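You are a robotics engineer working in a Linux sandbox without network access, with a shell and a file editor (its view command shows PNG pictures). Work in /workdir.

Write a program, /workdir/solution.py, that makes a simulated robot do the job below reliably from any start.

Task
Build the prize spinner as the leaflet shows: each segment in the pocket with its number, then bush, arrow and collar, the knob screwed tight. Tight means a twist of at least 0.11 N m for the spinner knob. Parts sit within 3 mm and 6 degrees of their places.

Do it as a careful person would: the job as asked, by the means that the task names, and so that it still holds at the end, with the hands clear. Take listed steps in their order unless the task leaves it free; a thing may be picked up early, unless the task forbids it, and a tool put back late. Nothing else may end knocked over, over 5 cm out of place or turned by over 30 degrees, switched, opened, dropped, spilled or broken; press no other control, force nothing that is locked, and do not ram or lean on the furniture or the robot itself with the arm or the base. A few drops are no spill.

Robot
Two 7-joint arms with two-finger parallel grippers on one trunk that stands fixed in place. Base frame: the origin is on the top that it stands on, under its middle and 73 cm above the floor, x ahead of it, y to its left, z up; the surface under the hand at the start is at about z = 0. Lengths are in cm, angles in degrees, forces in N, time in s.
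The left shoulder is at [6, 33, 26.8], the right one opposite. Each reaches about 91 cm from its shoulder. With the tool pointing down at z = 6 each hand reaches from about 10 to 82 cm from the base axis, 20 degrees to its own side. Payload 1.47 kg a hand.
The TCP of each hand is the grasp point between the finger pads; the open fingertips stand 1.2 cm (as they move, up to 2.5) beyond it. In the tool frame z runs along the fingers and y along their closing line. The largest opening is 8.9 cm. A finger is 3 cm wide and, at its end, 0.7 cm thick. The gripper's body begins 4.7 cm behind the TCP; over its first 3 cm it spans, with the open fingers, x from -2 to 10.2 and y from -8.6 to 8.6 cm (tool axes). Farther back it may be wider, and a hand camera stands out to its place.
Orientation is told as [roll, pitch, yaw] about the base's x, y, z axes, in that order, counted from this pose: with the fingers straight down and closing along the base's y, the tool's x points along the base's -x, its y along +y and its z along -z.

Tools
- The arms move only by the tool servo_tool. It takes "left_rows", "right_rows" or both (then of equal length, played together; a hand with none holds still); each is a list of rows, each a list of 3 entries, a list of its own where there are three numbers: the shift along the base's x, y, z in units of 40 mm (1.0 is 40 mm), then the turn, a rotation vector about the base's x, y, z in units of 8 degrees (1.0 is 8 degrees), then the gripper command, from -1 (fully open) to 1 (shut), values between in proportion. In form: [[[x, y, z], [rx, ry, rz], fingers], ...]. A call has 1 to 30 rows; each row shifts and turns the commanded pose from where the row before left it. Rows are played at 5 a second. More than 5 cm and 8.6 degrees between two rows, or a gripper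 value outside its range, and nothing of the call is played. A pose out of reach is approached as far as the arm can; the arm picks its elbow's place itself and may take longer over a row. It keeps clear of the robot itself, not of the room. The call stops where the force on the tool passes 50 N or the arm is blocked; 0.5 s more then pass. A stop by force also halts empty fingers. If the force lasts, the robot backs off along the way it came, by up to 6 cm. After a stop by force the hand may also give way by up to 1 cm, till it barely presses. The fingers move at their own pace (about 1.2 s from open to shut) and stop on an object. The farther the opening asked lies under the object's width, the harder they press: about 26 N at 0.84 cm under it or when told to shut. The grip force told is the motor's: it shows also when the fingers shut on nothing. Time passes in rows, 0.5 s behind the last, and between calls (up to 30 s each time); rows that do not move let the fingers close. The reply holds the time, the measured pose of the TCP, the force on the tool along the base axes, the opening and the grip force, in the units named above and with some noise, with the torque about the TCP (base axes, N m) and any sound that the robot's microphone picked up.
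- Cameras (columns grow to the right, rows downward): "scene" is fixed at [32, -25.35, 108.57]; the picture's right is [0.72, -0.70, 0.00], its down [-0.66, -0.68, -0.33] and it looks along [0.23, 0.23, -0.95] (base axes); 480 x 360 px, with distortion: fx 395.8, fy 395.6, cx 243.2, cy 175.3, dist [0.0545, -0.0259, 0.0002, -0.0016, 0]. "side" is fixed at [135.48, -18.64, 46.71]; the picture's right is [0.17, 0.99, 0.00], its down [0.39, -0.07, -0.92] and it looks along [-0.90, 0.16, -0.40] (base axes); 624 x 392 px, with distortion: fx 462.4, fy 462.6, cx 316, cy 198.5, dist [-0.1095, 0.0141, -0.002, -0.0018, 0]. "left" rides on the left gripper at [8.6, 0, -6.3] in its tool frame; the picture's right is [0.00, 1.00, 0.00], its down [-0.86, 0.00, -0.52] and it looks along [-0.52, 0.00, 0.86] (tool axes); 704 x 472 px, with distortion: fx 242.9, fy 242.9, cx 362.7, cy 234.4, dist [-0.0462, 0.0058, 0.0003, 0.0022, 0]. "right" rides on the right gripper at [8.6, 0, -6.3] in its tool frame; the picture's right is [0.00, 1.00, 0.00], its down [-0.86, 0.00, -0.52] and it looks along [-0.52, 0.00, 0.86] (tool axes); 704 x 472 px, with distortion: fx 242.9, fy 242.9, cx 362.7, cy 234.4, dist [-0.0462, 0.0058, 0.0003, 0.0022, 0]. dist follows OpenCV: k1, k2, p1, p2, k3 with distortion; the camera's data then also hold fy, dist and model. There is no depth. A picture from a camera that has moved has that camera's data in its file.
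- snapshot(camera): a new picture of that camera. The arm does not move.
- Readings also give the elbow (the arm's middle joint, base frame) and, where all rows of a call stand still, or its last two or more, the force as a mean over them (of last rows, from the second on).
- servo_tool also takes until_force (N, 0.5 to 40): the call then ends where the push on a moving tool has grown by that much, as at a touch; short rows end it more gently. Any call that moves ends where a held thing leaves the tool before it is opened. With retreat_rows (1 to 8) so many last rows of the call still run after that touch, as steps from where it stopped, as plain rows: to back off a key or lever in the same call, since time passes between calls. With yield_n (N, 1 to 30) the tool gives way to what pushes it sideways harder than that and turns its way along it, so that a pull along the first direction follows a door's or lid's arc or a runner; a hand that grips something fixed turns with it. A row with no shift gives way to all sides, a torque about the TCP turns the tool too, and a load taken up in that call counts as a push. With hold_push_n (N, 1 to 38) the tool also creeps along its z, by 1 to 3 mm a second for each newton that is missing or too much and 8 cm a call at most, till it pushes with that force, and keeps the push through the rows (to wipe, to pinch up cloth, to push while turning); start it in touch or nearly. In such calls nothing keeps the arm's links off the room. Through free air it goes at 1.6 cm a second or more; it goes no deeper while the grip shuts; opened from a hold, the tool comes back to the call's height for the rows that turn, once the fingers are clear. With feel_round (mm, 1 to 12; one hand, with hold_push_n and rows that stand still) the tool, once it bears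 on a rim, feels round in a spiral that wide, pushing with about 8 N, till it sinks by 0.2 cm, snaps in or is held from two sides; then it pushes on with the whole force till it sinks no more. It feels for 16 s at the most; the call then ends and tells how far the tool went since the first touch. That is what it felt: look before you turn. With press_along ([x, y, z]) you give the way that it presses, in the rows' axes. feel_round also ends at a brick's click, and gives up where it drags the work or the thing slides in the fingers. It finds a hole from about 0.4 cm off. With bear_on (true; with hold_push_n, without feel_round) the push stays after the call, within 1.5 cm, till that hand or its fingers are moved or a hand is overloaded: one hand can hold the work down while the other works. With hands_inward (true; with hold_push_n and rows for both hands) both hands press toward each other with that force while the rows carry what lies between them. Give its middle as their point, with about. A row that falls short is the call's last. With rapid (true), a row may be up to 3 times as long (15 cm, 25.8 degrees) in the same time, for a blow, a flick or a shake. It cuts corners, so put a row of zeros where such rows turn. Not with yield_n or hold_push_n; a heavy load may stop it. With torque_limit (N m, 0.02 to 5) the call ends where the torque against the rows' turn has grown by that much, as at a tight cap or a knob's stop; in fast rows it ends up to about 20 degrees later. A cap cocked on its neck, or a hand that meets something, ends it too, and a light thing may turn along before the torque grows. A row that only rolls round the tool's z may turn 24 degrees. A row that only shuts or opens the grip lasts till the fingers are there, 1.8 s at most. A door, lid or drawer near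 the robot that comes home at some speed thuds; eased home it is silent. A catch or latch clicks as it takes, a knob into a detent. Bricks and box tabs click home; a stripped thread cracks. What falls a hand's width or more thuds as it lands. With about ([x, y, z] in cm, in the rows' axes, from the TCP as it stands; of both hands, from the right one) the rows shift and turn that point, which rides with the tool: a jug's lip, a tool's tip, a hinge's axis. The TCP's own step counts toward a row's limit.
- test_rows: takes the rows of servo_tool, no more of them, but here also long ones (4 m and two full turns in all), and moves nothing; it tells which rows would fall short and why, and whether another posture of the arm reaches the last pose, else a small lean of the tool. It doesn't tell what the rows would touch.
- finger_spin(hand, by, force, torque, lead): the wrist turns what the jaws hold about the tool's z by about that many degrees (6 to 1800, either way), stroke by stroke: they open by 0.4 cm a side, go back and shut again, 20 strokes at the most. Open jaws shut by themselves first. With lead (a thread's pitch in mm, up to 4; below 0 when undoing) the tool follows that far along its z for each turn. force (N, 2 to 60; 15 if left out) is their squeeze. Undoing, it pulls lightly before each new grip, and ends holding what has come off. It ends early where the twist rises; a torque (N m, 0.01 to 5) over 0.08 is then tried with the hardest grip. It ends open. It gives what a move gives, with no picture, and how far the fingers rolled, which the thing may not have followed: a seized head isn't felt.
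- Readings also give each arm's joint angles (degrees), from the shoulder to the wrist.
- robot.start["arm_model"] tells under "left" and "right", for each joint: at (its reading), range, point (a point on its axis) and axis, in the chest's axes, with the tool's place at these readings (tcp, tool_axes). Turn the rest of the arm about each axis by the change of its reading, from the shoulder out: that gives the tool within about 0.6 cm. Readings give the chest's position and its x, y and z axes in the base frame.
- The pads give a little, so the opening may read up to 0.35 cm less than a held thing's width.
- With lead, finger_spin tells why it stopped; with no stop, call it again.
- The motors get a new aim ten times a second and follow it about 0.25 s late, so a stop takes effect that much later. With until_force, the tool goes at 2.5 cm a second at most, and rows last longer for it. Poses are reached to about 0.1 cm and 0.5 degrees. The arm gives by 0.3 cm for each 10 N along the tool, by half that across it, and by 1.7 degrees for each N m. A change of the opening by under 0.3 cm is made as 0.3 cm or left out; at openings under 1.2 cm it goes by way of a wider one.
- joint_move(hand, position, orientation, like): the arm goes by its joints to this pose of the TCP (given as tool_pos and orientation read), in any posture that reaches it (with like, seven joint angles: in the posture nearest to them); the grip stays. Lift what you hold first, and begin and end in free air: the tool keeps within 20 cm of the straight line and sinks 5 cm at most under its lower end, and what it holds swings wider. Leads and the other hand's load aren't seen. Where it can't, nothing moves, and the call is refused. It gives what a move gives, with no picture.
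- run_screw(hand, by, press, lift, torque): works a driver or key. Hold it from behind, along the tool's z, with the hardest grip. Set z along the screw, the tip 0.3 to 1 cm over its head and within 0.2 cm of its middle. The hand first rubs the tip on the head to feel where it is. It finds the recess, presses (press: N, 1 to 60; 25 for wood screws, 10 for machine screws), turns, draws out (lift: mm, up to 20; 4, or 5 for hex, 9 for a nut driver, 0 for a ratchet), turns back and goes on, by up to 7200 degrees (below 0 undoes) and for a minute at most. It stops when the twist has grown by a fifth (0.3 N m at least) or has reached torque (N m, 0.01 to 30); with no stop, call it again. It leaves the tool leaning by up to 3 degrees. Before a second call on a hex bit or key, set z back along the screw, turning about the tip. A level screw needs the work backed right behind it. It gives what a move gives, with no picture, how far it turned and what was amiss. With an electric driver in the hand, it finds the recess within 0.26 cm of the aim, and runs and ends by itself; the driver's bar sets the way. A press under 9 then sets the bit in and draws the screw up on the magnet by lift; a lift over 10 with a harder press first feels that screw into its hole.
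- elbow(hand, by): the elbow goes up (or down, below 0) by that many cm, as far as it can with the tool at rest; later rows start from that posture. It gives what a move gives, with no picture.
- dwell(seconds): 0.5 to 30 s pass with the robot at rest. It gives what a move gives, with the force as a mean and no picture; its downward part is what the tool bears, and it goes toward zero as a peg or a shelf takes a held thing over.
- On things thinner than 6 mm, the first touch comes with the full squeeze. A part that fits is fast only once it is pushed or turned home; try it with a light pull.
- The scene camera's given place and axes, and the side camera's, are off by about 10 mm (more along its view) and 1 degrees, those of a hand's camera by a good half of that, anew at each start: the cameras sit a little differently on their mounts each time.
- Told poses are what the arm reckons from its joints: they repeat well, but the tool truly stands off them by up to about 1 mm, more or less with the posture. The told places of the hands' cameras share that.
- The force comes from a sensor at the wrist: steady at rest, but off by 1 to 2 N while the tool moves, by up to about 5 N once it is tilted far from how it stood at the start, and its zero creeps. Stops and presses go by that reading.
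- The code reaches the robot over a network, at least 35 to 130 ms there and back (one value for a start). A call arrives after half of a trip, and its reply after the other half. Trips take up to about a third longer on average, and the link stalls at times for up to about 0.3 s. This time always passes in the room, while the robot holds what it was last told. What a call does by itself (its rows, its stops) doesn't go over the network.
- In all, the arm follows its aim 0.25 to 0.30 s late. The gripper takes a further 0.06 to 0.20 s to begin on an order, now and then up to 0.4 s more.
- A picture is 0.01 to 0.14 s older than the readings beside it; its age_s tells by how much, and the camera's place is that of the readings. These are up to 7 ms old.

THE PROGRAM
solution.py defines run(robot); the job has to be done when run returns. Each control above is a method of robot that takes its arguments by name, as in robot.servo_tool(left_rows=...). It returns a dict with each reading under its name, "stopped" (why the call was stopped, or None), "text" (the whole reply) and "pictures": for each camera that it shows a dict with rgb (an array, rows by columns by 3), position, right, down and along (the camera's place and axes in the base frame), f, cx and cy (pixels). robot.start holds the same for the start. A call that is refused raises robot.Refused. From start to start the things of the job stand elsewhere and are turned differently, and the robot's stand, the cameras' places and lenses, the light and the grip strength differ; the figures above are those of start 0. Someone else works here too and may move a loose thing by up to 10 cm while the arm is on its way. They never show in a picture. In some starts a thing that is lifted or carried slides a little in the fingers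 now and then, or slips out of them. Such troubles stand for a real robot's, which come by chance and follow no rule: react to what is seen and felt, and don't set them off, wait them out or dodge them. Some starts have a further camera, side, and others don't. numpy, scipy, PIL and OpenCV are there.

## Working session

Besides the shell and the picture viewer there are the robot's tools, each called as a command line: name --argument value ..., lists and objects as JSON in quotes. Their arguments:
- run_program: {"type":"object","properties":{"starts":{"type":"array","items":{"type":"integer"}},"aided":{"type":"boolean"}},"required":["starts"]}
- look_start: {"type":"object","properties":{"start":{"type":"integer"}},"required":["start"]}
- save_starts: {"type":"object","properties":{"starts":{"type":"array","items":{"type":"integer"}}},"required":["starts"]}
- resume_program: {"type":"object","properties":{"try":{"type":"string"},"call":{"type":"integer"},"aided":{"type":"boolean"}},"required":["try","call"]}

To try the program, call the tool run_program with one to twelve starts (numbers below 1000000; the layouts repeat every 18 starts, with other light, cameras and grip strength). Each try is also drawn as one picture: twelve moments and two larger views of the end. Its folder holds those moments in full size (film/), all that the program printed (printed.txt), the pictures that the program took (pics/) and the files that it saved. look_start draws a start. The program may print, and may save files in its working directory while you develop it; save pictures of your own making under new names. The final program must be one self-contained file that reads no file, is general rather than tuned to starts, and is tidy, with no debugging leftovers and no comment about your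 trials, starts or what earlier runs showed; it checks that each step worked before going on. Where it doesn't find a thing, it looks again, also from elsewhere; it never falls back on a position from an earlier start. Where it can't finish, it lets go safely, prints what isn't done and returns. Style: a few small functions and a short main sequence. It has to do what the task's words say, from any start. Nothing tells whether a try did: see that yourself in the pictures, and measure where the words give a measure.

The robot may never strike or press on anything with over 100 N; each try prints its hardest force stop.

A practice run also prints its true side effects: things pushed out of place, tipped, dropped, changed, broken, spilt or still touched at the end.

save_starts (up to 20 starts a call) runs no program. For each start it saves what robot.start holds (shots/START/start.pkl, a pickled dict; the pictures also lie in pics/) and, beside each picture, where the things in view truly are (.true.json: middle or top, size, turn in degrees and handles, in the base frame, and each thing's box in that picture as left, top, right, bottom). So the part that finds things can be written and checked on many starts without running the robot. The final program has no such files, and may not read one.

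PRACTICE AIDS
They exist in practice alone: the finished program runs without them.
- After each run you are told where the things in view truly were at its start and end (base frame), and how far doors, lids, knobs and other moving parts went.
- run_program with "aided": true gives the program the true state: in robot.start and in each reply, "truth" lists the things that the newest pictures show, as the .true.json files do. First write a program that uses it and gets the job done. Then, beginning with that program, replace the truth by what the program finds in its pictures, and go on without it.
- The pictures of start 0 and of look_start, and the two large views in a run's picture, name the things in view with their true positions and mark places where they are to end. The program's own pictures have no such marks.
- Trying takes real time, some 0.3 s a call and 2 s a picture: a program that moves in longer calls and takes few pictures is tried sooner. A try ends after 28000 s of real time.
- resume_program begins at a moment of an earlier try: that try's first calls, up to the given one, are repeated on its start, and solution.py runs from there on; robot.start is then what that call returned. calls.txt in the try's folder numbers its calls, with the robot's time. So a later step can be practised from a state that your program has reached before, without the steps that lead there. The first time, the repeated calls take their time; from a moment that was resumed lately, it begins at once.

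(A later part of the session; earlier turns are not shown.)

```bash
cd /workdir && cat src/c_vision.py src/d_arm.py
```

```text
# ---------------------------------------------------------------- seeing

class View:
    """A picture of a hand's camera, with what the fingers hide masked out."""

    def __init__(self, picture, lens, gains, width):
        self.rgb = picture["rgb"].astype(np.float32) * np.float32(gains)
        self.matrix = np.array([[picture["f"], 0, picture["cx"]], [0, picture.get("fy", picture["f"]), picture["cy"]],
                                [0, 0, 1]])
        self.dist = np.array(picture.get("dist", np.zeros(5)), float)
        self.told = shift(*picture["position"])
        self.told[:3, :3] = Rotation.from_matrix(
            np.array([picture["right"], picture["down"], picture["along"]]).T).as_matrix()
        self.tool = self.told @ inverse(CAMERA)
        self.width = width
        self.likenesses = {}
        self.mount(lens)

    def mount(self, lens):
        """Applies the correction of the camera's place on the hand."""
        self.camera = self.told @ lens
        self.hidden = np.ones(self.rgb.shape[:2], np.uint8)
        self.hidden[3:-3, 3:-3] = 0
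        self.hide(self.tool, finger_pieces(self.width) + [lattice([-2.7, 2.7], [-5, 5], [-4.4, -5])])

    def hide(self, pose, pieces):
        """Masks out what lies behind some convex pieces."""
        mask = np.zeros_like(self.hidden)
        for piece in pieces:
            dense = (piece[:, None] + piece[None]).reshape(-1, 3) / 2
            cv2.fillConvexPoly(mask, cv2.convexHull(self.project(carry(pose, dense)).astype(np.int32)), 1)
        self.hidden |= cv2.dilate(mask, np.ones((7, 7), np.uint8))

    def flat(self, points, camera=None):
        camera = self.camera if camera is None else camera
        local = (points - camera[:3, 3]) @ camera[:3, :3]
        return local[..., :2] / np.maximum(local[..., 2:], 0.3)

    def project(self, points, camera=None):
        x, y = np.moveaxis(self.flat(points, camera), -1, 0)
        k1, k2, p1, p2, k3 = self.dist
        r2 = np.minimum(x * x + y * y, 5)
        scale = 1 + r2 * (k1 + r2 * (k2 + r2 * k3))
        bent = np.stack([x * scale + 2 * p1 * x * y + p2 * (r2 + 2 * x * x),
                         y * scale + 2 * p2 * x * y + p1 * (r2 + 2 * y * y)], -1)
        return bent * self.matrix.diagonal()[:2] + self.matrix[:2, 2]

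    def ray(self, pixel):
        flat = cv2.undistortPoints(np.array(pixel, float).reshape(1, 1, 2), self.matrix, self.dist).ravel()
        return self.camera[:3, :3] @ np.append(flat, 1)

    def sees(self, points):
        return sample(self.hidden, self.project(points), 1) == 0

    def likeness(self, colour):
        if colour not in self.likenesses:
            self.likenesses[colour] = colour(self.rgb)
        return self.likenesses[colour]


def sample(image, pixels, outside=0):
    grid = np.float32(pixels).reshape(len(pixels), -1, 2)
    values = cv2.remap(image, grid, None, cv2.INTER_LINEAR, borderValue=(outside,) * 4)
    return values.reshape(pixels.shape[:-1] + image.shape[2:])


def silhouette(view, pose, pieces, covers=()):
    """Points and tangents, in the part's frame, along the outline that convex pieces show in a view."""
    camera = inverse(pose) @ view.camera
    hulls = []
    for piece in list(pieces) + list(covers):
        flat = view.flat(piece, camera) * view.matrix[0, 0]
        order = cv2.convexHull(np.float32(flat), returnPoints=False).ravel()
        hulls.append((piece[order], flat[order], np.roll(flat[order], -1, 0) - flat[order]))
    points, tangents = [], []
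    for index, (corners, _, sides) in enumerate(hulls[:len(pieces)]):
        run = np.r_[0, np.cumsum(np.linalg.norm(sides, axis=1))]
        side, part = np.divmod(np.interp(np.arange(1, run[-1], max(2.5, run[-1] / 120)), run, np.arange(len(run))), 1)
        tangent = (np.roll(corners, -1, 0) - corners)[side.astype(int)]
        point = corners[side.astype(int)] + part[:, None] * tangent
        flat = view.flat(point, camera) * view.matrix[0, 0]
        free = np.ones(len(point), bool)
        for _, starts, others in hulls[:index] + hulls[index + 1:]:
            outward = others[:, ::-1] * [1, -1] / (np.linalg.norm(others, axis=1)[:, None] + 1e-9)
            free &= (flat @ outward.T - (starts * outward).sum(1)).max(1) > 1.5
        points.append(point[free])
        tangents.append(tangent[free])
    return np.vstack(points), np.vstack(tangents)


def find_edges(view, pose, points, tangents, colour, reach):
    """For each model point in sight: the point, the edge pixel found across it, its normal and its strength."""
    world = carry(pose, points)
    keep = view.sees(world) if len(points) else []
    if not np.any(keep):
        return np.zeros((0, 3)), np.zeros((0, 2)), np.zeros((0, 2)), np.zeros(0)
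    pixels = view.project(world[keep])
    along = view.project(carry(pose, points[keep] + 0.01 * tangents[keep])) - pixels
    along /= np.linalg.norm(along, axis=1)[:, None] + 1e-12
    normals = along[:, ::-1] * [1, -1]
    steps = np.arange(-reach - 2, reach + 2.1, 0.5)
    lines = pixels[:, None] + steps[:, None] * normals[:, None]

    def across(image):
        return sum(sample(image, lines + side * along[:, None]) for side in (-1, 0, 1)) / 3

    rgb = across(view.rgb)
    change = np.linalg.norm(gaussian_filter1d(rgb, 1.3, axis=1, order=1), axis=2)
    fall = -gaussian_filter1d(across(view.likeness(colour)), 1.8, axis=1, order=1) if colour else change / 2
    strength = np.sqrt(change * np.clip(fall, 0, change)) / (rgb.mean((1, 2))[:, None] + 40) * 200
    strength[sample(view.hidden, lines, 1) > 0] = 0
    best = (strength * np.exp(-0.5 * (steps / reach) ** 2))[:, 4:-4].argmax(1) + 4
    before, peak, after = (strength[np.arange(len(best)), best + k] for k in (-1, 0, 1))
    offsets = steps[best] + np.clip(0.25 * (before - after) / np.minimum(before - 2 * peak + after, -1e-6), -0.5, 0.5)
    return points[keep], pixels + offsets[:, None] * normals, normals, peak


def fit(thing, views, pose, reaches, freedom=ANYWHERE, lens=None):
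    """Pulls a thing's edges onto those in the views; freedom says how far each coordinate may plausibly move.

    Gives the pose and the share of its visible edges that were found. With lens, the views' mount is refined too.
    """
    spread = np.r_[freedom, [] if lens is None else [1, 1, 1, 1, 1, 1]]
    state, support = np.zeros(len(spread)), 0.0

    def placed(state):
        return shift(*pose[:3, 3] + state[:3]) @ turn(*state[3:6]) @ shift(*-pose[:3, 3]) @ pose

    def misses(state):
        at, extra = placed(state), None if lens is None else lens @ nudge(state[6:])
        return np.concatenate([((view.project(carry(at, points), None if lens is None else view.told @ extra)
                                 - pixels) * normals).sum(1) for view, points, pixels, normals, _ in found])

    for reach in reaches:
        at = placed(state)
        found = [(view, *find_edges(view, at, *edge, reach)) for view in views for edge in thing.edges(view, at)]
        trust = np.clip(np.concatenate([entry[4] for entry in found]) / 2 - 0.5, 0, 1)
        if trust.sum() < 8:
            return at, 0.0
        miss = misses(state)
        slope = np.array([(misses(state + 1e-3 * unit) - miss) / 1e-3 for unit in np.eye(len(state))]).T
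        step = np.zeros(len(state))
        for _ in range(4):
            weighted = slope.T * trust / (1 + ((miss + slope @ step) / (reach / 4)) ** 2)
            step = -np.linalg.solve(weighted @ slope + np.diag(spread ** -2.0), weighted @ miss + state / spread ** 2)
        state = state + step
        support = np.mean(trust * np.exp(-0.5 * (miss + slope @ step) ** 2 / 0.8 ** 2))
        if lens is not None:
            for view in views:
                view.mount(lens @ nudge(state[6:]))
    return placed(state), support


def footprint(part, rest, cell):
    """Match filter for a part at rest seen from above: its outline against a band around it."""
    half = int((part.reach + 1.6) / cell)
    mask = np.zeros((2 * half + 1,) * 2, np.uint8)
    for piece in part.pieces:
        corners = (carry(rest, piece - part.middle)[:, :2] / cell + half) * 16
        cv2.fillConvexPoly(mask, cv2.convexHull(corners.astype(np.int32)), 1, shift=4)
    band = (np.abs(cv2.distanceTransform(1 - mask, cv2.DIST_L2, 5) * cell - 0.7) < 0.4).astype(np.uint8)
    if part.bore and lean(rest) < 1:
        cv2.circle(mask, (half, half), int(part.bore / cell), 0, -1)
    return np.float32(mask / mask.sum() - band / band.sum())


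def candidates(part, views, centre, span, height, allowed, count):
    """The likeliest spots for a part in a square about centre, each as poses in which it may rest there."""
    cell = 0.2
    xs, ys = (np.arange(-half, half, cell) + at for half, at in zip(span, centre))
    plane = lattice(xs, ys, [height]).reshape(len(ys), len(xs), 3)
    total, weight = np.zeros((2,) + plane.shape[:2], np.float32)
    for view in views:
        pixels = view.project(plane)
        share = (sample(view.hidden, pixels, 1) == 0) / ((plane - view.camera[:3, 3]) ** 2).sum(-1)
        total += share * sample(view.likeness(part.colour), pixels)
        weight += share
    picture = np.where(weight > 0, total / (weight + 1e-12), np.median(total[weight > 0] / weight[weight > 0]))
    matches = np.array([cv2.filter2D(picture, -1, footprint(part, rest, cell)) for rest in part.rests])
    best, spots = matches.max(0) * allowed(plane), []
    while len(spots) < count and best.max() > 8:
        row, column = np.unravel_index(best.argmax(), best.shape)
        order = np.argsort(-matches[:, row, column])[:2] if part.radius < 1 or part is ARROW else range(len(matches))
        spots.append([shift(*plane[row, column]) @ part.rests[k] @ shift(*-part.middle) for k in order])
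        best[np.linalg.norm(plane - plane[row, column], axis=-1) < 2.5] = 0
    return spots


def spot_base(view):
    """A first guess of the base's pose from its white rim, its ribs and the black tab at pocket 5."""
    plane = lattice(np.arange(10, 90, 0.25), np.arange(-35, 35, 0.25), [RIM_TOP]).reshape(280, 320, 3)
    picture = sample(view.likeness(white), view.project(plane)) * view.sees(plane)
    radius = np.hypot(*np.mgrid[-56:57, -56:57]) / 4
    ring, beside = np.abs(radius - 11.6) < 0.45, np.abs(np.abs(radius - 11.6) - 1.5) < 0.5
    match = cv2.filter2D(np.float32(picture), -1, ring / ring.sum() - beside / beside.sum())
    centre = plane[np.unravel_index(match.argmax(), match.shape)]
    angles = np.arange(360.0)

    def around(*radii):
        rings = np.array([centre + prism(arc(radius, angles), 0) for radius in radii])
        return np.where(view.sees(rings), sample(view.likeness(white), view.project(rings)), np.nan)

    ribs = np.nan_to_num(np.nanmean(np.r_[around(5, 6, 7, 8, 9, 10), np.zeros((1, 360))], 0))
    first = np.degrees(np.angle(ribs @ np.exp(8j * np.radians(angles)))) / 8 + 22.5
    outside = np.nan_to_num(around(12.4, 12.7, 13.0, 13.3), nan=255).min(0)
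    tab = min(first + 45 * np.arange(8), key=lambda at: outside[np.abs(wrapped(angles - at)) < 7].mean())
    return shift(*centre[:2], BOARD_TOP) @ turn(z=tab + 90)


# ---------------------------------------------------------------- the hand and the room it needs

DOWN = turn(y=180)
CAMERA = shift(8.61, 0, -6.3) @ turn(y=-31.15) @ turn(z=90)
OPEN = 8.9
POSTS = [cylinder(5.5, 60), cylinder(7, 35) + [6, 33, 0], cylinder(7, 35) + [6, -33, 0]]
HAND_BODY = np.vstack([lattice([-2.6, 0, 2.6], [-5, -2.5, 0, 2.5, 5], [-4.5]),
                       lattice([-3.7, 3.7], [-5.2, 0, 5.2], [-10, -15]),
                       lattice([-5.7], [-1.9, 0, 1.9], [-7.4, -9.4, -11.4]),
                       lattice([7.5, 10.3], [-1.6, 0, 1.6], [-5.6]),
                       lattice([11.3], [-1.6, 1.6], [-8.2])])


def fingertip(width):
    """How far the fingertips stand beyond the TCP at this opening."""
    return np.interp(width, [0, 1.3, 3, 4, 6, OPEN], [2.45, 2.53, 2.49, 2.4, 2.11, 1.21])


def finger_pieces(width):
    """Pad, back and knuckle of each finger as convex pieces in the tool frame."""
    gap, tip = width / 2, fingertip(width)
    across = np.linspace(-1.5, 1.5, 7)
    one = [lattice(across, [gap, gap + 0.7], tip - np.linspace(0, 4.2, 7)),
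           lattice(across, [gap + 0.7, gap + 1.3], tip - np.linspace(1.6, 4.6, 4)),
           np.vstack([lattice([-1.5, 1.5], [gap, gap + 2], [tip - 4]),
                      lattice([-1.5, 1.5], [0, 5.3 + 0.4 * width], [-5])])]
    return one + [piece * [1, -1, 1] for piece in one]


class Ground:
    """Height map of all that the hand has to stay above."""
    CELLS, CORNER, SIZE = 8, np.array([-20, -70]), (140, 140)

    def __init__(self):
        self.heights = np.zeros(np.multiply(self.SIZE, self.CELLS), np.float32)
        self.wide = None

    def add(self, points):
        """Raises the map to the top of a convex piece, sloping as its highest points do."""
        cells = np.round((points[:, :2] - self.CORNER) * self.CELLS).astype(np.int32)
        low = np.maximum(cells.min(0) - 2, 0)
        window = self.heights[low[1]:max(cells[:, 1].max() + 3, 0), low[0]:max(cells[:, 0].max() + 3, 0)]
        if window.size:
            patch = np.zeros_like(window)
            cv2.fillConvexPoly(patch, cv2.convexHull(cells - low.astype(np.int32)), float(points[:, 2].max()))
            np.maximum(window, cv2.dilate(patch, np.ones((3, 3), np.uint8)), out=window)
        self.wide = None

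    def under(self, points, wide=False):
        """Height of the map under each point; wide keeps 1.5 cm off to the sides, too."""
        if wide and self.wide is None:
            self.wide = cv2.dilate(self.heights, np.ones((3 * self.CELLS + 1,) * 2, np.uint8))
        cells = np.clip(np.round((points[..., :2] - self.CORNER) * self.CELLS).astype(int), 0, len(self.heights) - 1)
        return (self.wide if wide else self.heights)[cells[..., 1], cells[..., 0]]

    def gap(self, points, wide=False):
        """Least height of each set of points over the map."""
        return (points[..., 2] - self.under(points, wide)).min(-1)


class Arm:
    """One arm: its readings, its kinematics and its moves."""

    def __init__(self, robot, side):
        self.robot, self.side, self.sign = robot, side, 1 if side == "left" else -1
        model, chest = robot.start["arm_model"][side], np.array(robot.start["chest position"])
        self.at, self.axes = np.array(model["at"]), np.array(model["axis"])
        self.points = np.array(model["point"]) + chest
        self.tool = shift(*(model["tcp"] + chest))
        self.tool[:3, :3] = np.array(model["tool_axes"]).T
        self.lens, self.gains, self.bias = np.eye(4), np.ones(3), np.zeros(3)
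        self.home = shift(28, 33 * self.sign, 40) @ turn(z=130 * self.sign) @ DOWN
        self.opening, self.part, self.hold, self.missed = OPEN, None, None, []
        self.read(robot.start)

    def read(self, reply):
        self.reply = reply
        angles = Rotation.from_euler("xyz", reply[self.side + "_orientation"], degrees=True)
        self.pose = shift(*reply[self.side + "_tool_pos"] + self.bias) @ turn(*angles.as_rotvec(degrees=True)) @ DOWN
        self.joints = np.array(reply[self.side + "_joint angles"])
        self.width = reply[self.side + "_width"]
        self.force = np.array(reply[self.side + "_ft_force"])
        return reply

    def forward(self, joints):
        """Tool poses, joint points and joint axes for a stack of postures."""
        link = np.tile(np.eye(4), (len(joints), 1, 1))
        points, axes = [], []
        for point, axis, angles in zip(self.points, self.axes, (joints - self.at).T):
            points.append(link[:, :3, :3] @ point + link[:, :3, 3])
            axes.append(link[:, :3, :3] @ axis)
            step = np.tile(np.eye(4), (len(joints), 1, 1))
            step[:, :3, :3] = Rotation.from_rotvec(np.outer(angles, axis), degrees=True).as_matrix()
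            step[:, :3, 3] = point - step[:, :3, :3] @ point
            link = link @ step
        return link @ self.tool, np.stack(points, 1), np.stack(axes, 1)

    def solve(self, poses):
        """Elbow-up postures for a stack of poses, and how far each stays from the joints' ends."""
        reach = poses[:, :3, 3] - 20 * poses[:, :3, 2] - self.points[0]
        joints = np.tile([0.0, 20, 0, 100, 0, 50, 0], (len(poses), 1))
        joints[:, 0] = np.degrees(np.arctan2(reach[:, 1], reach[:, 0])) * np.sign(self.axes[0, 2])
        now, _, axes = self.forward(joints)
        joints[:, 6] = (turn_between(now, poses) * axes[:, 6]).sum(1)
        free = [0, 1, 3, 4, 5, 6]
        for _ in range(16):
            now, points, axes = self.forward(joints)
            miss = np.c_[poses[:, :3, 3] - now[:, :3, 3], 30 * np.radians(turn_between(now, poses))]
            slope = np.concatenate([np.cross(axes, now[:, None, :3, 3] - points), 30 * axes], 2)[:, free]
            step = np.degrees(np.linalg.solve(slope @ slope.transpose(0, 2, 1) + np.eye(6), slope @ miss[..., None]))
            joints[:, free] += step[..., 0] * np.minimum(1, 25 / (np.abs(step).max(1) + 1e-9))
        joints[:, 6] = wrapped(joints[:, 6])
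        low, high = [-150, -100, -1, 34, -130, 8, -162], [150, 100, 1, 176, 130, 165, 162]
        slack = np.minimum(joints - low, high - joints)[:, free].min(1)
        return joints, np.where(np.linalg.norm(miss, axis=1) < 0.1, slack, -90)

    def unwinding(self, pose):
        """The turn about the vertical that brings the wrist of a hand pointing down to the middle of its range."""
        return turn(z=-self.sign * self.solve(pose[None])[0][0, 6])

    def room(self, poses, joints, ground):
        """How far the hand's body and the arm stay over the ground and off the robot's middle post."""
        points = self.forward(joints)[1]
        links = np.concatenate([np.linspace(points[:, 3], points[:, 4], 5, axis=1),
                                carry(poses, lattice([0], [0], [-17, -24]))], 1)
        skin = (links[:, :, None] + np.vstack([cylinder(5, -3, sides=6), [[0, 0, -5.5]]])).reshape(len(poses), -1, 3)
        body = carry(poses, HAND_BODY)
        return np.minimum.reduce([ground.gap(np.concatenate([body, skin], 1), wide=True),
                                  np.linalg.norm(links[..., :2], axis=2).min(1) / 2 - 6.5,
                                  np.linalg.norm(body[..., :2], axis=2).min(1) / 2 - 3.5])

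    def cost(self, poses, ground, width):
        """How awkward each pose is; infinite where it is out of reach or something is in the way."""
        fingers = ground.gap(carry(poses, np.vstack(finger_pieces(width))))
        fits = (fingers > 0.04) & (ground.gap(carry(poses, HAND_BODY), wide=True) > 0.4)
        cost = np.full(len(poses), np.inf)
        if fits.any():
            joints, slack = self.solve(poses[fits])
            room = self.room(poses[fits], joints, ground)
            strain = 20 / (np.maximum(slack, 0) + 4) + 3 / np.maximum(room, 0.1) + np.abs(joints[:, 6]) / 300
            cost[fits] = np.where((slack > 0) & (room > 0.4), strain, np.inf)
        across = np.maximum(-self.sign * poses[:, 1, 3] - 0.25 * poses[:, 0, 3] + 6, 0)
        return cost + across / 5 + sum(5 * (distance(poses, missed) < 8) for missed in self.missed)

    def send(self, steps, **options):
        """Plays steps (shift, rotation vector); gives the reason if the call was stopped."""
        fingers = float(np.clip(1 - 2 * self.opening / OPEN, -1, 1))
        rows = [[(np.array(move) / 4).tolist(), (np.array(spin) / 8).tolist(), fingers] for move, spin in steps]
        for first in range(0, len(rows), 30):
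            reply = self.read(self.robot.servo_tool(**{self.side + "_rows": rows[first:first + 30]}, **options))
            if reply["stopped"]:
                return reply["stopped"]
        return None

    def step(self, move, spin=(0, 0, 0), stride=2.0, rest=0, **options):
        """Shifts and turns the hand evenly, then stands still for some rows."""
        count = int(max(np.linalg.norm(move) / stride, np.linalg.norm(spin) / 7)) + 1
        still = [(np.zeros(3), np.zeros(3))] * rest
        return self.send([(np.divide(move, count), np.divide(spin, count))] * count + still, **options)

    def go(self, goal, share=1.0, **options):
        """Goes straight to a pose nearby, or a share of the way."""
        return self.step(share * (goal[:3, 3] - self.pose[:3, 3]), share * turn_between(self.pose, goal), **options)

    def clears(self, poses, ground, load):
        low = np.vstack(finger_pieces(self.width) + load)
        return min(ground.gap(carry(poses, low), wide=True).min(),
                   ground.gap(carry(poses, HAND_BODY), wide=True).min()) > 0.8

    def travel(self, goal, ground, load=()):
        """Goes to a pose over the lowest way that clears the ground; load: held pieces in the tool frame."""
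        posture = self.solve(goal[None])[0][0]
        near = apart(self.pose, goal) < 12 and np.abs(posture - self.joints).max() < 25
        for height in np.arange(min(self.pose[2, 3], goal[2, 3]), 46):
            up, over = (shift(z=max(0, height - pose[2, 3])) @ pose for pose in (self.pose, goal))
            first, last = self.solve(np.array([up, over]))[0]
            first[6] = self.joints[6] + wrapped(first[6] - self.joints[6])
            if self.clears(self.forward(np.linspace(first, last, 40))[0], ground, list(load)):
                break
        stopped = apart(self.pose, up) > 0.1 and self.go(up)
        if not stopped and not near:
            angles = Rotation.from_matrix((over @ inverse(DOWN))[:3, :3]).as_euler("xyz", degrees=True)
            stopped = self.read(self.robot.joint_move(hand=self.side, position=over[:3, 3].tolist(),
                                                      orientation=angles.tolist(), like=last.tolist()))["stopped"]
        elif not stopped and apart(over, goal) > 0.1:
            stopped = self.go(over)
        if stopped or self.go(goal, rest=2) or apart(self.pose, goal) > 0.6:
            note('MISSED', goal[:3, 3], heading(goal), self.pose[:3, 3], self.joints, self.reply['text'][:400])
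            self.missed += [] if self.part else [goal]
            raise Trouble(f"the {self.side} hand did not get to its place")

    def look(self):
        """Takes a picture; from then on the hand's place is counted as its camera tells it."""
        view = View(self.robot.snapshot(camera=self.side)["pictures"][self.side], self.lens, self.gains, self.width)
        self.bias, self.pose = self.bias + view.tool[:3, 3] - self.pose[:3, 3], view.tool
        return view

    def grip(self, opening):
        self.opening = opening
        self.send([(np.zeros(3), np.zeros(3))])
```

```bash
cd /workdir && cat src/e_bench.py
```

```text
# ---------------------------------------------------------------- finding things

class Bench:
    """The two arms and what is known of the things on the table."""

    def __init__(self, robot):
        self.arms = [Arm(robot, "right"), Arm(robot, "left")]
        self.active = self.arms[0]
        self.base = self.board = None
        self.places, self.overview = {}, []

    def ground(self, without=None):
        ground = Ground()
        things = {BOARD: self.board, BASE: self.base, **self.places}
        for piece in POSTS + [carry(pose, piece) for thing, pose in things.items()
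                              if pose is not None and thing is not without for piece in thing.solids]:
            ground.add(piece)
        return ground

    def park(self, arm):
        if apart(arm.pose, arm.home) > 1:
            arm.travel(arm.home, self.ground())

    def bring(self, arm, pose):
        """Takes an empty hand to a pose, with the other one out of the way."""
        if arm is not self.active:
            self.park(self.active)
            self.active = arm
        arm.travel(pose, self.ground())

    def views_from(self, arm, poses):
        if arm.opening < OPEN:
            arm.grip(OPEN)
        views = []
        for pose in poses:
            self.bring(arm, pose)
            views.append(arm.look())
        return views

    def views_of(self, target, away, offsets):
        """Pictures of a point from the handiest direction, one for each offset of the hand."""
        turns = [(tilt, turn(z=yaw) @ turn(y=tilt) @ DOWN) for tilt in (0, 15, 30) for yaw in range(0, 360, 15)]
        aim = CAMERA[:3, 3] + CAMERA[:3, :3] @ [0, -0.24, 0.97] * away
        poses = np.array([[shift(*target) @ way @ shift(*offset - aim) for offset in offsets] for _, way in turns])
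        ground, choices = self.ground(), []
        for arm in self.arms:
            costs = arm.cost(poses.reshape(-1, 4, 4), ground, OPEN).reshape(len(poses), -1).max(1)
            costs += [tilt / 15 for tilt, _ in turns] + distance(poses[:, 0], arm.pose) / 80
            choices.append((costs.min(), arm, poses[costs.argmin()]))
        cost, arm, chosen = min(choices, key=lambda choice: choice[0])
        if np.isinf(cost):
            raise Trouble("no hand can look there")
        return self.views_from(arm, chosen)


def find_base(bench):
    arm = bench.arms[0]
    for x, y in (48, -3), (40, -10), (56, -10), (48, 6):
        view, = bench.views_from(arm, [shift(x, y, 33) @ turn(z=90) @ turn(y=15) @ DOWN])
        pose, support = fit(BASE, [view], spot_base(view), (8, 5, 3, 2), np.array([3, 3, 1, 1, 1, 10]))
        if support > 0.4:
            bench.base = shift(*pose[:2, 3], BOARD_TOP) @ turn(z=heading(pose))
            bench.board = bench.base @ shift(y=-1)
            return
    raise Trouble("the base is not to be seen")


def measure_base(bench, views):
    """The base's pose as these views show it; it stands loose on the board."""
    pose, support = fit(BASE, views, bench.base, (14, 8, 5, 3, 2, 2), np.array([1, 1, 0.3, 0.3, 0.3, 2]))
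    note('   base', support, pose[:3, 3], turn_between(np.eye(4), pose))
    if support < 0.35:
        raise Trouble("the base is not where it was")
    bench.base = shift(*pose[:2, 3], BOARD_TOP) @ turn(z=heading(pose))
    return pose


def calibrate(bench, arm):
    """Learns from views round the base how the hand's camera really sits, and its colour cast from the grey board."""
    poses = np.array([bench.base @ shift(x=aside) @ turn(z=yaw) @ shift(3, 0, 12) @ turn(y=10) @ DOWN
                      for yaw, aside in ((90, 6), (180, 0), (270, -6), (0, 0), (90, -6))])
    poses = poses[np.isfinite(arm.cost(poses, bench.ground(), OPEN))]
    views = bench.views_from(arm, poses[np.argsort(arm.solve(poses)[0][:, 6])])
    base, support = fit(BASE, views, bench.base, (24, 16, 12, 8, 6, 4, 3, 2, 2), LEVEL, arm.lens)
    if support < 0.5:
        raise Trouble(f"the {arm.side} camera does not show the base clearly")
    bench.base, arm.lens = base, inverse(views[0].told) @ views[0].camera
    ring = carry(base, cylinder(14.2, 0, sides=90))
    cast = np.median(np.vstack([sample(view.rgb, view.project(ring))[view.sees(ring)] for view in views]), 0)
    arm.gains = arm.gains * cast.mean() / cast


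def survey(bench, away=28):
    """Takes new pictures of the whole board and its surroundings."""
    targets = carry(bench.board, np.array([[20, -2, 0], [-20, -2, 0]]))
    bench.overview = [view for target in targets
                      for view in bench.views_of(target, away, np.array([[0, 6, 0], [0, -6, 0]]))]
    bench.board = fit(BOARD, bench.overview, bench.board, (12, 8, 4, 2), LEVEL)[0]


def spots(bench, part, views, centre, span, count, raised=False):
    """Where a part may lie: on free board or table or, if raised, on top of other things."""
    ground = bench.ground(without=part)

    def allowed(plane):
        heights = ground.under(plane)
        return ((heights > BOARD_TOP + 0.1) == raised) & (heights < 9)

    return candidates(part, views, centre[:2], span, 3.6 if raised else 1.4, allowed, count)


def best_fit(part, views, guesses):
    fits = sorted((fit(part, views, guess, (12, 7, 4)) for guess in guesses), key=lambda found: -found[1])
    return max((fit(part, views, pose, (4, 3, 2, 2)) for pose, _ in fits[:3]), key=lambda found: found[1],
               default=(None, 0))


def take_stock(bench):
    """Notes where each part seems to lie, so that the hands keep clear of it."""
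    for part in PARTS:
        found = [fit(part, bench.overview, spot[0], (4, 3, 2), np.array([1, 1, 0.3, 2, 2, 20]))
                 for spot in spots(bench, part, bench.overview, bench.board[:3, 3], (46, 28), 1 if part in SEGMENTS else 4)]
        if found:
            bench.places[part] = max(found, key=lambda entry: entry[1])[0]


def recognise(bench, part, views, guess):
    """The part's pose in close views: at the guess, else near it, else farther off or on top of something."""
    pose, support = best_fit(part, views, [guess])
    for span, count, raised in (3, 1, False), (16, 3, False), (12, 2, True):
        if support > (0.8 if span == 3 else 0.55):
            break
        found = spots(bench, part, views, part.centre(guess), (span + part.reach,) * 2, count, raised)
        pose, support = max([(pose, support)] + [best_fit(part, views, spot) for spot in found],
                            key=lambda entry: entry[1])
    note('recognise', part.name, support, pose[:3, 3], lean(pose))
    return pose if support > 0.55 else None


def inspect(bench, part, guess):
    """Looks closely at a guess and follows the part if it lies near by; notes its pose and gives the views."""
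    offsets = np.array([[0, 4.5, 0], [4.5, 0, -1], [0, -4.5, 0]])[::2 if part in SEGMENTS else 1]
    for _ in range(3):
        views = bench.views_of(part.centre(guess), 15, offsets)
        if np.linalg.norm(guess[:2, 3] - bench.base[:2, 3]) < 0.6 and part is not KNOB:
            for view in views:
                view.hide(bench.base, [cylinder(0.35, guess[2, 3] + part.held[1] - BOARD_TOP, SPINDLE_TOP - BOARD_TOP)])
        pose = recognise(bench, part, views, guess)
        if pose is None:
            break
        bench.places[part] = pose
        bench.board = fit(BOARD, views, bench.board, (6, 3, 2), np.array([0.2, 0.2, 0.002, 0.01, 0.01, 0.1]))[0]
        if np.linalg.norm(part.centre(pose) - part.centre(guess)) < 4:
            return views
        guess = pose
    return None


def guesses(bench, part):
    """Where to look for a part: where it was last, then wherever new pictures of the table suggest."""
    if part in bench.places:
        yield bench.places[part]
        del bench.places[part]
    for height in 28, 22:
        survey(bench, height)
        for raised in False, True:
            yield from (spot[0] for spot in spots(bench, part, bench.overview, bench.board[:3, 3], (46, 28), 3, raised))


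def locate(bench, part):
    for guess in guesses(bench, part):
        views = inspect(bench, part, guess)
        if views:
            return views
    raise Trouble(f"the {part.name} is not to be seen")
```

```bash
cd /workdir && cat src/f_skills.py dev/m1.py dev/z_debug.py dev/build.sh dev/sum.sh
```

```text
# ---------------------------------------------------------------- choosing a grasp

SPARE = 1.3
TIGHT, PITCH = 0.15, 1.0
SEATS = {BUSH: 2.9, ARROW: 5.1, COLLAR: 6.5, KNOB: 7.5}


def seat(base, part):
    """The pose in which a part is to end."""
    if part in SEGMENTS:
        return base @ turn(z=90 - 45 * SEGMENTS.index(part)) @ shift(PEG_CIRCLE, 0, POCKET_FLOOR - BOARD_TOP)
    return base @ shift(z=SEATS[part] - BOARD_TOP)


def grasps(part, pose, ground):
    """Hand poses in the part's frame, the firmest that is free for each direction, and how poor each is."""
    low, high = part.held
    opening, tip = 2 * part.radius + SPARE, fingertip(2 * part.radius)
    tips = np.vstack([lattice(np.linspace(-1.5, 1.5, 7), np.outer([1, -1], [part.radius, opening / 2 + 0.7]), [tip]),
                      lattice([-1.5, 1.5], [opening / 2, -opening / 2], tip - np.arange(0.4, 2, 0.4))])
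    axis = lattice([0], [0], np.linspace(low, high, 17))
    shifts = np.array([shift(aside, 0, depth - tip) for aside in np.arange(-1.2, 1.3, 0.3)
                       for depth in np.arange(0.2, 1.0, 0.1)])
    found, faults = [], []
    for tilt in np.arange(-70, 71, 5 if lean(pose) > 45 else 10):
        hands = shift(z=(low + high) / 2) @ turn(y=tilt) @ DOWN @ shifts
        touched = carry(inverse(hands), axis)
        grip = (high - low) * ((np.abs(touched[..., 0]) < 1.4) & (touched[..., 2] < tip - 0.1)).mean(1)
        fault = 2 * (1 - grip / (high - low)) + 0.5 * np.abs(shifts[:, 0, 3]) + abs(tilt) / 12
        fault[(grip < 0.55) | (carry(hands, tips)[..., 2].min(1) < (low + 0.15 if low else -9))] = np.inf
        for yaw in range(0, 360, 180 if part is ARROW else 18):
            tries = turn(z=yaw) @ hands
            free = np.where(ground.gap(carry(pose @ tries, tips)) > 0.12, fault, np.inf)
            if np.isfinite(free.min()):
                found.append(tries[free.argmin()])
                faults.append(free.min())
    return np.array(found).reshape(-1, 4, 4), np.array(faults)


def plan(bench, part, goals, tilted=90):
    """The arm, grasp and goal with which a part is best taken from where it lies to one of the goals."""
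    pose, ground, opening = bench.places[part], bench.ground(without=part), 2 * part.radius + SPARE
    hands, faults = grasps(part, pose, ground)
    faults[lean(hands @ DOWN) > tilted] = np.inf
    best = np.inf, None
    for arm in bench.arms if len(hands) else []:
        costs = faults + distance(pose @ hands, arm.pose) / 80 + np.maximum(
            arm.cost(pose @ hands, ground, opening), arm.cost(pose @ hands @ shift(z=-4), ground, opening))
        order = np.argsort(costs)[:max(12, 400 // len(goals))]
        ends = (goals[None] @ hands[order, None]).reshape(-1, 4, 4)
        starts = np.repeat(pose @ hands[order], len(goals), 0)
        totals = np.repeat(costs[order], len(goals)) + arm.cost(shift(z=0.1) @ ends, ground, opening)
        totals += np.linalg.norm(turn_between(starts, ends), axis=1) / 300
        totals += np.linalg.norm(starts[:, :3, 3] - ends[:, :3, 3], axis=1) / 100
        if totals.min() < best[0]:
            hand, goal = divmod(totals.argmin(), len(goals))
            best = totals.min(), (arm, hands[order[hand]], goals[goal])
    return best[1]


def free_spots(bench, part, count=4):
    """Upright poses on free stretches of the board, well inside its edge."""
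    points = carry(bench.board, lattice(np.arange(-27, 28, 2), np.arange(-11, 12, 2), [0]))
    around = np.vstack([cylinder(radius, 0) for radius in np.arange(0.1, part.reach + 2.5, 0.8)])
    heights = bench.ground(without=part).under(points[:, None] + around)
    points = points[(np.abs(heights - BOARD_TOP) < 0.05).all(1)]
    here, chosen = bench.places[part][:3, 3], []
    for point in sorted(points, key=lambda point: np.linalg.norm(point - here) + 1.5 * abs(point[0] - 45)):
        if all(np.linalg.norm(point - other) > 7 for other in chosen):
            chosen.append(point)
    return np.array([shift(*point) @ way for point in chosen[:count] for way in spun(30)]).reshape(-1, 4, 4)


# ---------------------------------------------------------------- handling

IN_HAND = np.array([0.3, 0.3, 0.1, 2, 2, 6])


def firm(part):
    return np.array([1, 1, 1, 0.1, 0.1, 1]) if part in ROUND else 1


def holds(arm):
    return arm.part is not None and abs(arm.width - 2 * arm.part.radius + 0.1) < 0.35


def pick(bench, arm, part, grasp):
    """Grips a part where it lies and notes how it sits in the hand."""
    arm.grip(2 * part.radius + SPARE)
    pose = bench.places[part]
    bench.bring(arm, pose @ grasp @ shift(z=-4))
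    pose, support = fit(part, [arm.look()], pose, (10, 6, 4, 3, 2), np.array([0.5, 0.5, 0.02, 0.3, 0.3, 3]))
    note('pre', support, pose[:3, 3] - bench.places[part][:3, 3])
    if support < 0.45:
        raise Trouble(f"the {part.name} is no longer where it was")
    bench.places[part] = pose
    arm.go(pose @ grasp @ shift(z=-2.2))
    if arm.go(pose @ grasp, stride=0.4, until_force=4):
        if apart(arm.pose, pose @ grasp) > 0.35:
            raise Trouble(f"the fingers met something on their way to the {part.name}")
        arm.step([0, 0, 0.12])
    arm.grip(0)
    view = arm.look()
    pose, support = fit(part, [view], pose, (8, 5, 3, 2, 2), np.array([0.3, 0.3, 0.03, 1, 1, 6]) * firm(part))
    arm.part, arm.hold = part, inverse(view.tool) @ pose
    note('picked', arm.width, support, arm.hold[:3, 3], inverse(grasp)[:3, 3], turn_between(inverse(grasp), arm.hold))
    if not holds(arm):
        raise Trouble(f"the fingers missed the {part.name}")


def bear(bench, arm, pose):
    """Carries the held part to a pose."""
    part = arm.part
    try:
        arm.travel(pose @ inverse(arm.hold), bench.ground(without=part), [carry(arm.hold, piece) for piece in part.solids])
    finally:
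        bench.places[part] = arm.pose @ arm.hold
    if not holds(arm):
        raise Trouble(f"the {part.name} slipped out of the fingers")


def align(bench, arm, height):
    """Brings the held part over its seat by what the hand's camera shows of both; gives the hand's pose at the seat."""
    part = arm.part
    for _ in range(4):
        view = arm.look()
        pose, support = fit(part, [view], view.tool @ arm.hold, (8, 5, 3, 2, 2), IN_HAND * firm(part))
        view.hide(pose, part.solids)
        note('align', support, 'hold change', (inverse(view.tool) @ pose)[:3, 3] - arm.hold[:3, 3], turn_between(arm.hold, inverse(view.tool) @ pose))
        if support < 0.35:
            raise Trouble(f"the {part.name} is not to be seen over its place")
        arm.hold, target = inverse(view.tool) @ pose, seat(measure_base(bench, [view]), part)
        if part in ROUND:
            target = target @ turn(z=heading(inverse(target) @ pose))
        end = target @ inverse(arm.hold)
        note('   miss', target[:2, 3] - pose[:2, 3], turn_between(pose, target))
        if np.linalg.norm(target[:2, 3] - pose[:2, 3]) < 0.06 and np.abs(turn_between(pose, target)).max() < 0.8:
            break
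        arm.go(shift(z=height) @ end, share=0.7, rest=2)
    return end


def lower(arm, end, force):
    """Lowers the hand straight until it touches; gives how far above its expected end it stopped."""
    arm.step([0, 0, end[2, 3] - arm.pose[2, 3] - 0.3], stride=0.2, until_force=force)
    note('lower', arm.pose[2, 3] - end[2, 3], arm.force, bool(arm.reply['stopped']))
    return arm.pose[2, 3] - end[2, 3]


def release(bench, arm):
    """Opens a little and draws the hand back."""
    if holds(arm):
        bench.places[arm.part] = arm.pose @ arm.hold
    arm.grip(max(arm.opening, 2 * arm.part.radius + SPARE if arm.part else 0))
    arm.part = None
    arm.step(-2.5 * arm.pose[:3, 2] + [0, 0, 1.5], rest=2)


def set_down(bench, arm, goal):
    bear(bench, arm, shift(z=1) @ goal)
    lower(arm, goal @ inverse(arm.hold), 3)
    release(bench, arm)


def let_go(bench):
    """Leaves both hands empty; what one still holds is put down on the board."""
    for arm in bench.arms:
        if holds(arm):
            goals = free_spots(bench, arm.part)
            ends = goals @ inverse(arm.hold)
            costs = arm.cost(shift(z=0.1) @ ends, bench.ground(without=arm.part), arm.width) + distance(ends, arm.pose) / 80
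            set_down(bench, arm, goals[costs.argmin()])
        elif arm.opening < OPEN:
            release(bench, arm)


def put_in(bench, arm, goal):
    """Lowers the held part into its pocket, down the spindle or, the knob, onto the thread."""
    part = arm.part
    height = 1.1 if part in SEGMENTS else SPINDLE_TOP + 0.5 - goal[2, 3]
    entered, force = (0.27, 5) if part in SEGMENTS else (0.85, 4) if part is KNOB else (height - 1.2, 8)
    if part is KNOB:
        goal = goal @ arm.unwinding(goal @ inverse(arm.hold))
    bear(bench, arm, shift(z=height) @ goal)
    for _ in range(3):
        end = align(bench, arm, height)
        gap = lower(arm, end, force)
        arm.look()
        if gap < entered:
            return
        arm.go(shift(z=height) @ end, rest=2)
    raise Trouble(f"the {part.name} does not go into its place")


def seated(bench, part, views):
    """Whether the part, as just located in these views, is in its place."""
    pose = bench.places[part]
    if apart(pose, seat(bench.base, part)) > 1:
        return False
    target = seat(measure_base(bench, views), part)
    note('seated', (inverse(target) @ pose)[:3, 3], turn_between(target, pose))
    turned = 0 if part in ROUND else np.linalg.norm(turn_between(target, pose))
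    return np.linalg.norm(part.centre(target) - part.centre(pose)) < 0.25 and turned < 4.5


def take_to_seat(bench, part):
    """Fetches a part and fits it, or first only stands it upright where a hand can take it well."""
    pose = bench.places[part]
    if lean(pose) > 90 and part in (BUSH, COLLAR):
        pose = bench.places[part] = pose @ shift(z=part.held[1]) @ turn(x=180)
    if lean(pose) < (10 if part is KNOB else 3.5):
        pose = bench.places[part] = shift(*pose[:3, 3]) @ turn(z=heading(pose))
    goals = seat(bench.base, part) @ np.array(spun(18 if part in ROUND else 360))
    upright = lean(pose) < 1 or part not in ROUND
    direct = upright and plan(bench, part, goals, 1 if part in ROUND else 45)
    way = direct or plan(bench, part, free_spots(bench, part))
    if not way:
        raise Trouble(f"no hand can get at the {part.name}")
    arm, grasp, goal = way
    note('plan', part.name, arm.side, bool(direct), 'tilt', round(lean(grasp @ DOWN)), grasp[:3, 3], goal[:3, 3])
    pick(bench, arm, part, grasp)
    if not direct:
        return set_down(bench, arm, goal)
    put_in(bench, arm, goal)
    if part is KNOB:
        screw(arm, 360)
    release(bench, arm)


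def screw(arm, angle):
    """Turns the knob by an angle at most; says whether the twist rose to the tight one."""
    reply = arm.read(arm.robot.finger_spin(hand=arm.side, by=angle, force=15, torque=TIGHT, lead=PITCH * np.sign(angle)))
    arm.part, arm.opening = None, arm.width
    note('screw', reply['text'][reply['text'].index('fingers rolled'):].replace('\n', '; '), arm.pose[:3, 3], arm.joints, STATE['truth'].get('spinner knob'))
    return "twist" in (reply["stopped"] or "")


def tighten(bench):
    """Takes the knob on the spindle squarely from above and screws it down; says whether it ended tight."""
    arm, knob = bench.active, bench.places[KNOB]
    hand = shift(*bench.base[:2, 3], knob[2, 3] + 0.3 + fingertip(2 * KNOB.radius)) @ turn(z=heading(knob)) @ DOWN
    hand = hand @ inverse(arm.unwinding(hand))
    arm.grip(2 * KNOB.radius + SPARE)
    bench.bring(arm, shift(z=2.5) @ hand)
    hand[:2, 3] = carry(measure_base(bench, [arm.look()]), np.array([[0, 0, SPINDLE_TOP - BOARD_TOP]]))[0, :2]
    arm.go(shift(z=2.5) @ hand, share=0.7, rest=2)
    if arm.go(hand, stride=0.4, until_force=4, rest=2):
        raise Trouble("the fingers met something on their way to the knob")
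    tight = screw(arm, 1200) or screw(arm, 1200)
    release(bench, arm)
    return tight


def install(bench, part):
    tight = part is not KNOB
    for _ in range(9):
        try:
            if seated(bench, part, locate(bench, part)) and tight:
                return
            offset = (inverse(seat(bench.base, part)) @ bench.places[part])[:3, 3]
            if part is KNOB and np.linalg.norm(offset[:2]) < 0.5 and abs(offset[2]) < 0.8:
                tight = tighten(bench)
            else:
                take_to_seat(bench, part)
        except Trouble as trouble:
            print(f"{trouble}; trying again")
            note('TROUBLE', trouble)
            let_go(bench)
    raise Trouble(f"the {part.name} is not in its place")


def run(robot):
    bench = Bench(robot)
    for arm in bench.arms:
        bench.park(arm)
    find_base(bench)
    for arm in bench.arms:
        calibrate(bench, arm); note('base',bench.base[:3,3],heading(bench.base),arm.lens[:3,3],turn_between(np.eye(4),arm.lens),arm.gains)
    survey(bench)
    take_stock(bench)
    for p in PARTS:
        t=[v for k,v in STATE['truth'].items() if p.name.split()[0] in k.split() and 'spinner' in k]
        if t and (p not in bench.places or np.linalg.norm(p.centre(bench.places[p])-t[0]['centre'])>1.8): note('STOCK wrong',p.name,t[0]['centre'],bench.places.get(p,np.eye(4))[:3,3])
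    for part in PARTS:
        install(bench, part)
    for arm in bench.arms:
        bench.park(arm)
import pickle,time,traceback
np.set_printoptions(precision=2,suppress=True,linewidth=200)
LOG=open('log.txt','w'); SHOTS=[]; STATE={'clock':0,'truth':{},'calls':0}
def note(*a):
    print(f"[{STATE['clock']:.0f}s #{STATE['calls']} p{len(SHOTS)}]",*[round(float(x),2) if isinstance(x,(float,np.floating)) else x for x in a],file=LOG,flush=True)
class Spy:
    def __init__(s,robot): s.r=robot; s.start=robot.start; s.Refused=robot.Refused; s.take(robot.start)
    def take(s,r):
        STATE['clock']=r.get('clock',STATE['clock']); t=r.get('truth') or []
        for x in (t.get('things',t) if isinstance(t,dict) else t): STATE['truth'][x['name']]=x
    def __getattr__(s,n):
        def call(**k):
            STATE['calls']+=1; r=getattr(s.r,n)(**k); s.take(r)
            if r.get('stopped') and 'until_force' not in k: note('STOP',n,r['stopped'])
            for key in r:
                if 'sound' in key and r[key]: note('SOUND',n,r[key])
            if n=='snapshot': STATE['pic']=r['pictures'][k['camera']]
            return r
        return call
print=note
_look=Arm.look
def look(self):
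    v=_look(self); p=dict(STATE['pic']); p['rgb']=cv2.imencode('.png',p['rgb'])[1]
    SHOTS.append(dict(pic=p,lens=self.lens,gains=self.gains,width=self.width,side=self.side,truth=dict(STATE['truth'])))
    if OFFS: note('off',self.side,self.pose[:3,3],round(heading(self.pose)),v.tool[:3,3]-self.pose[:3,3],turn_between(self.pose,v.tool))
    return v
OFFS=False
Arm.look=look
_run=run
def run(robot):
    try: _run(Spy(robot))
    except Exception: note(traceback.format_exc())
    finally: note('end'); pickle.dump(SHOTS,open('shots.pkl','wb'))
#!/bin/sh
# build.sh MAIN : development build with logging
cd /workdir; cat src/[a-f]*.py ${1:-src/g_main.py} dev/z_debug.py > solution.py; python3 -c "import ast;ast.parse(open('solution.py').read())"
#!/bin/sh
# sum.sh RUN : the notable lines of each log
for d in /workdir/runs/$1_start*; do echo "== $(basename $d) $(tail -1 $d/log.txt)"; grep -h "TROUBLE\|STOP\|SOUND\|MISSED\|STOCK\|Error\|Trouble:\|plan.*False\|screw" $d/log.txt | grep -v "STOP finger" | cut -c1-${2:-170} | head -${3:-14}; done
```

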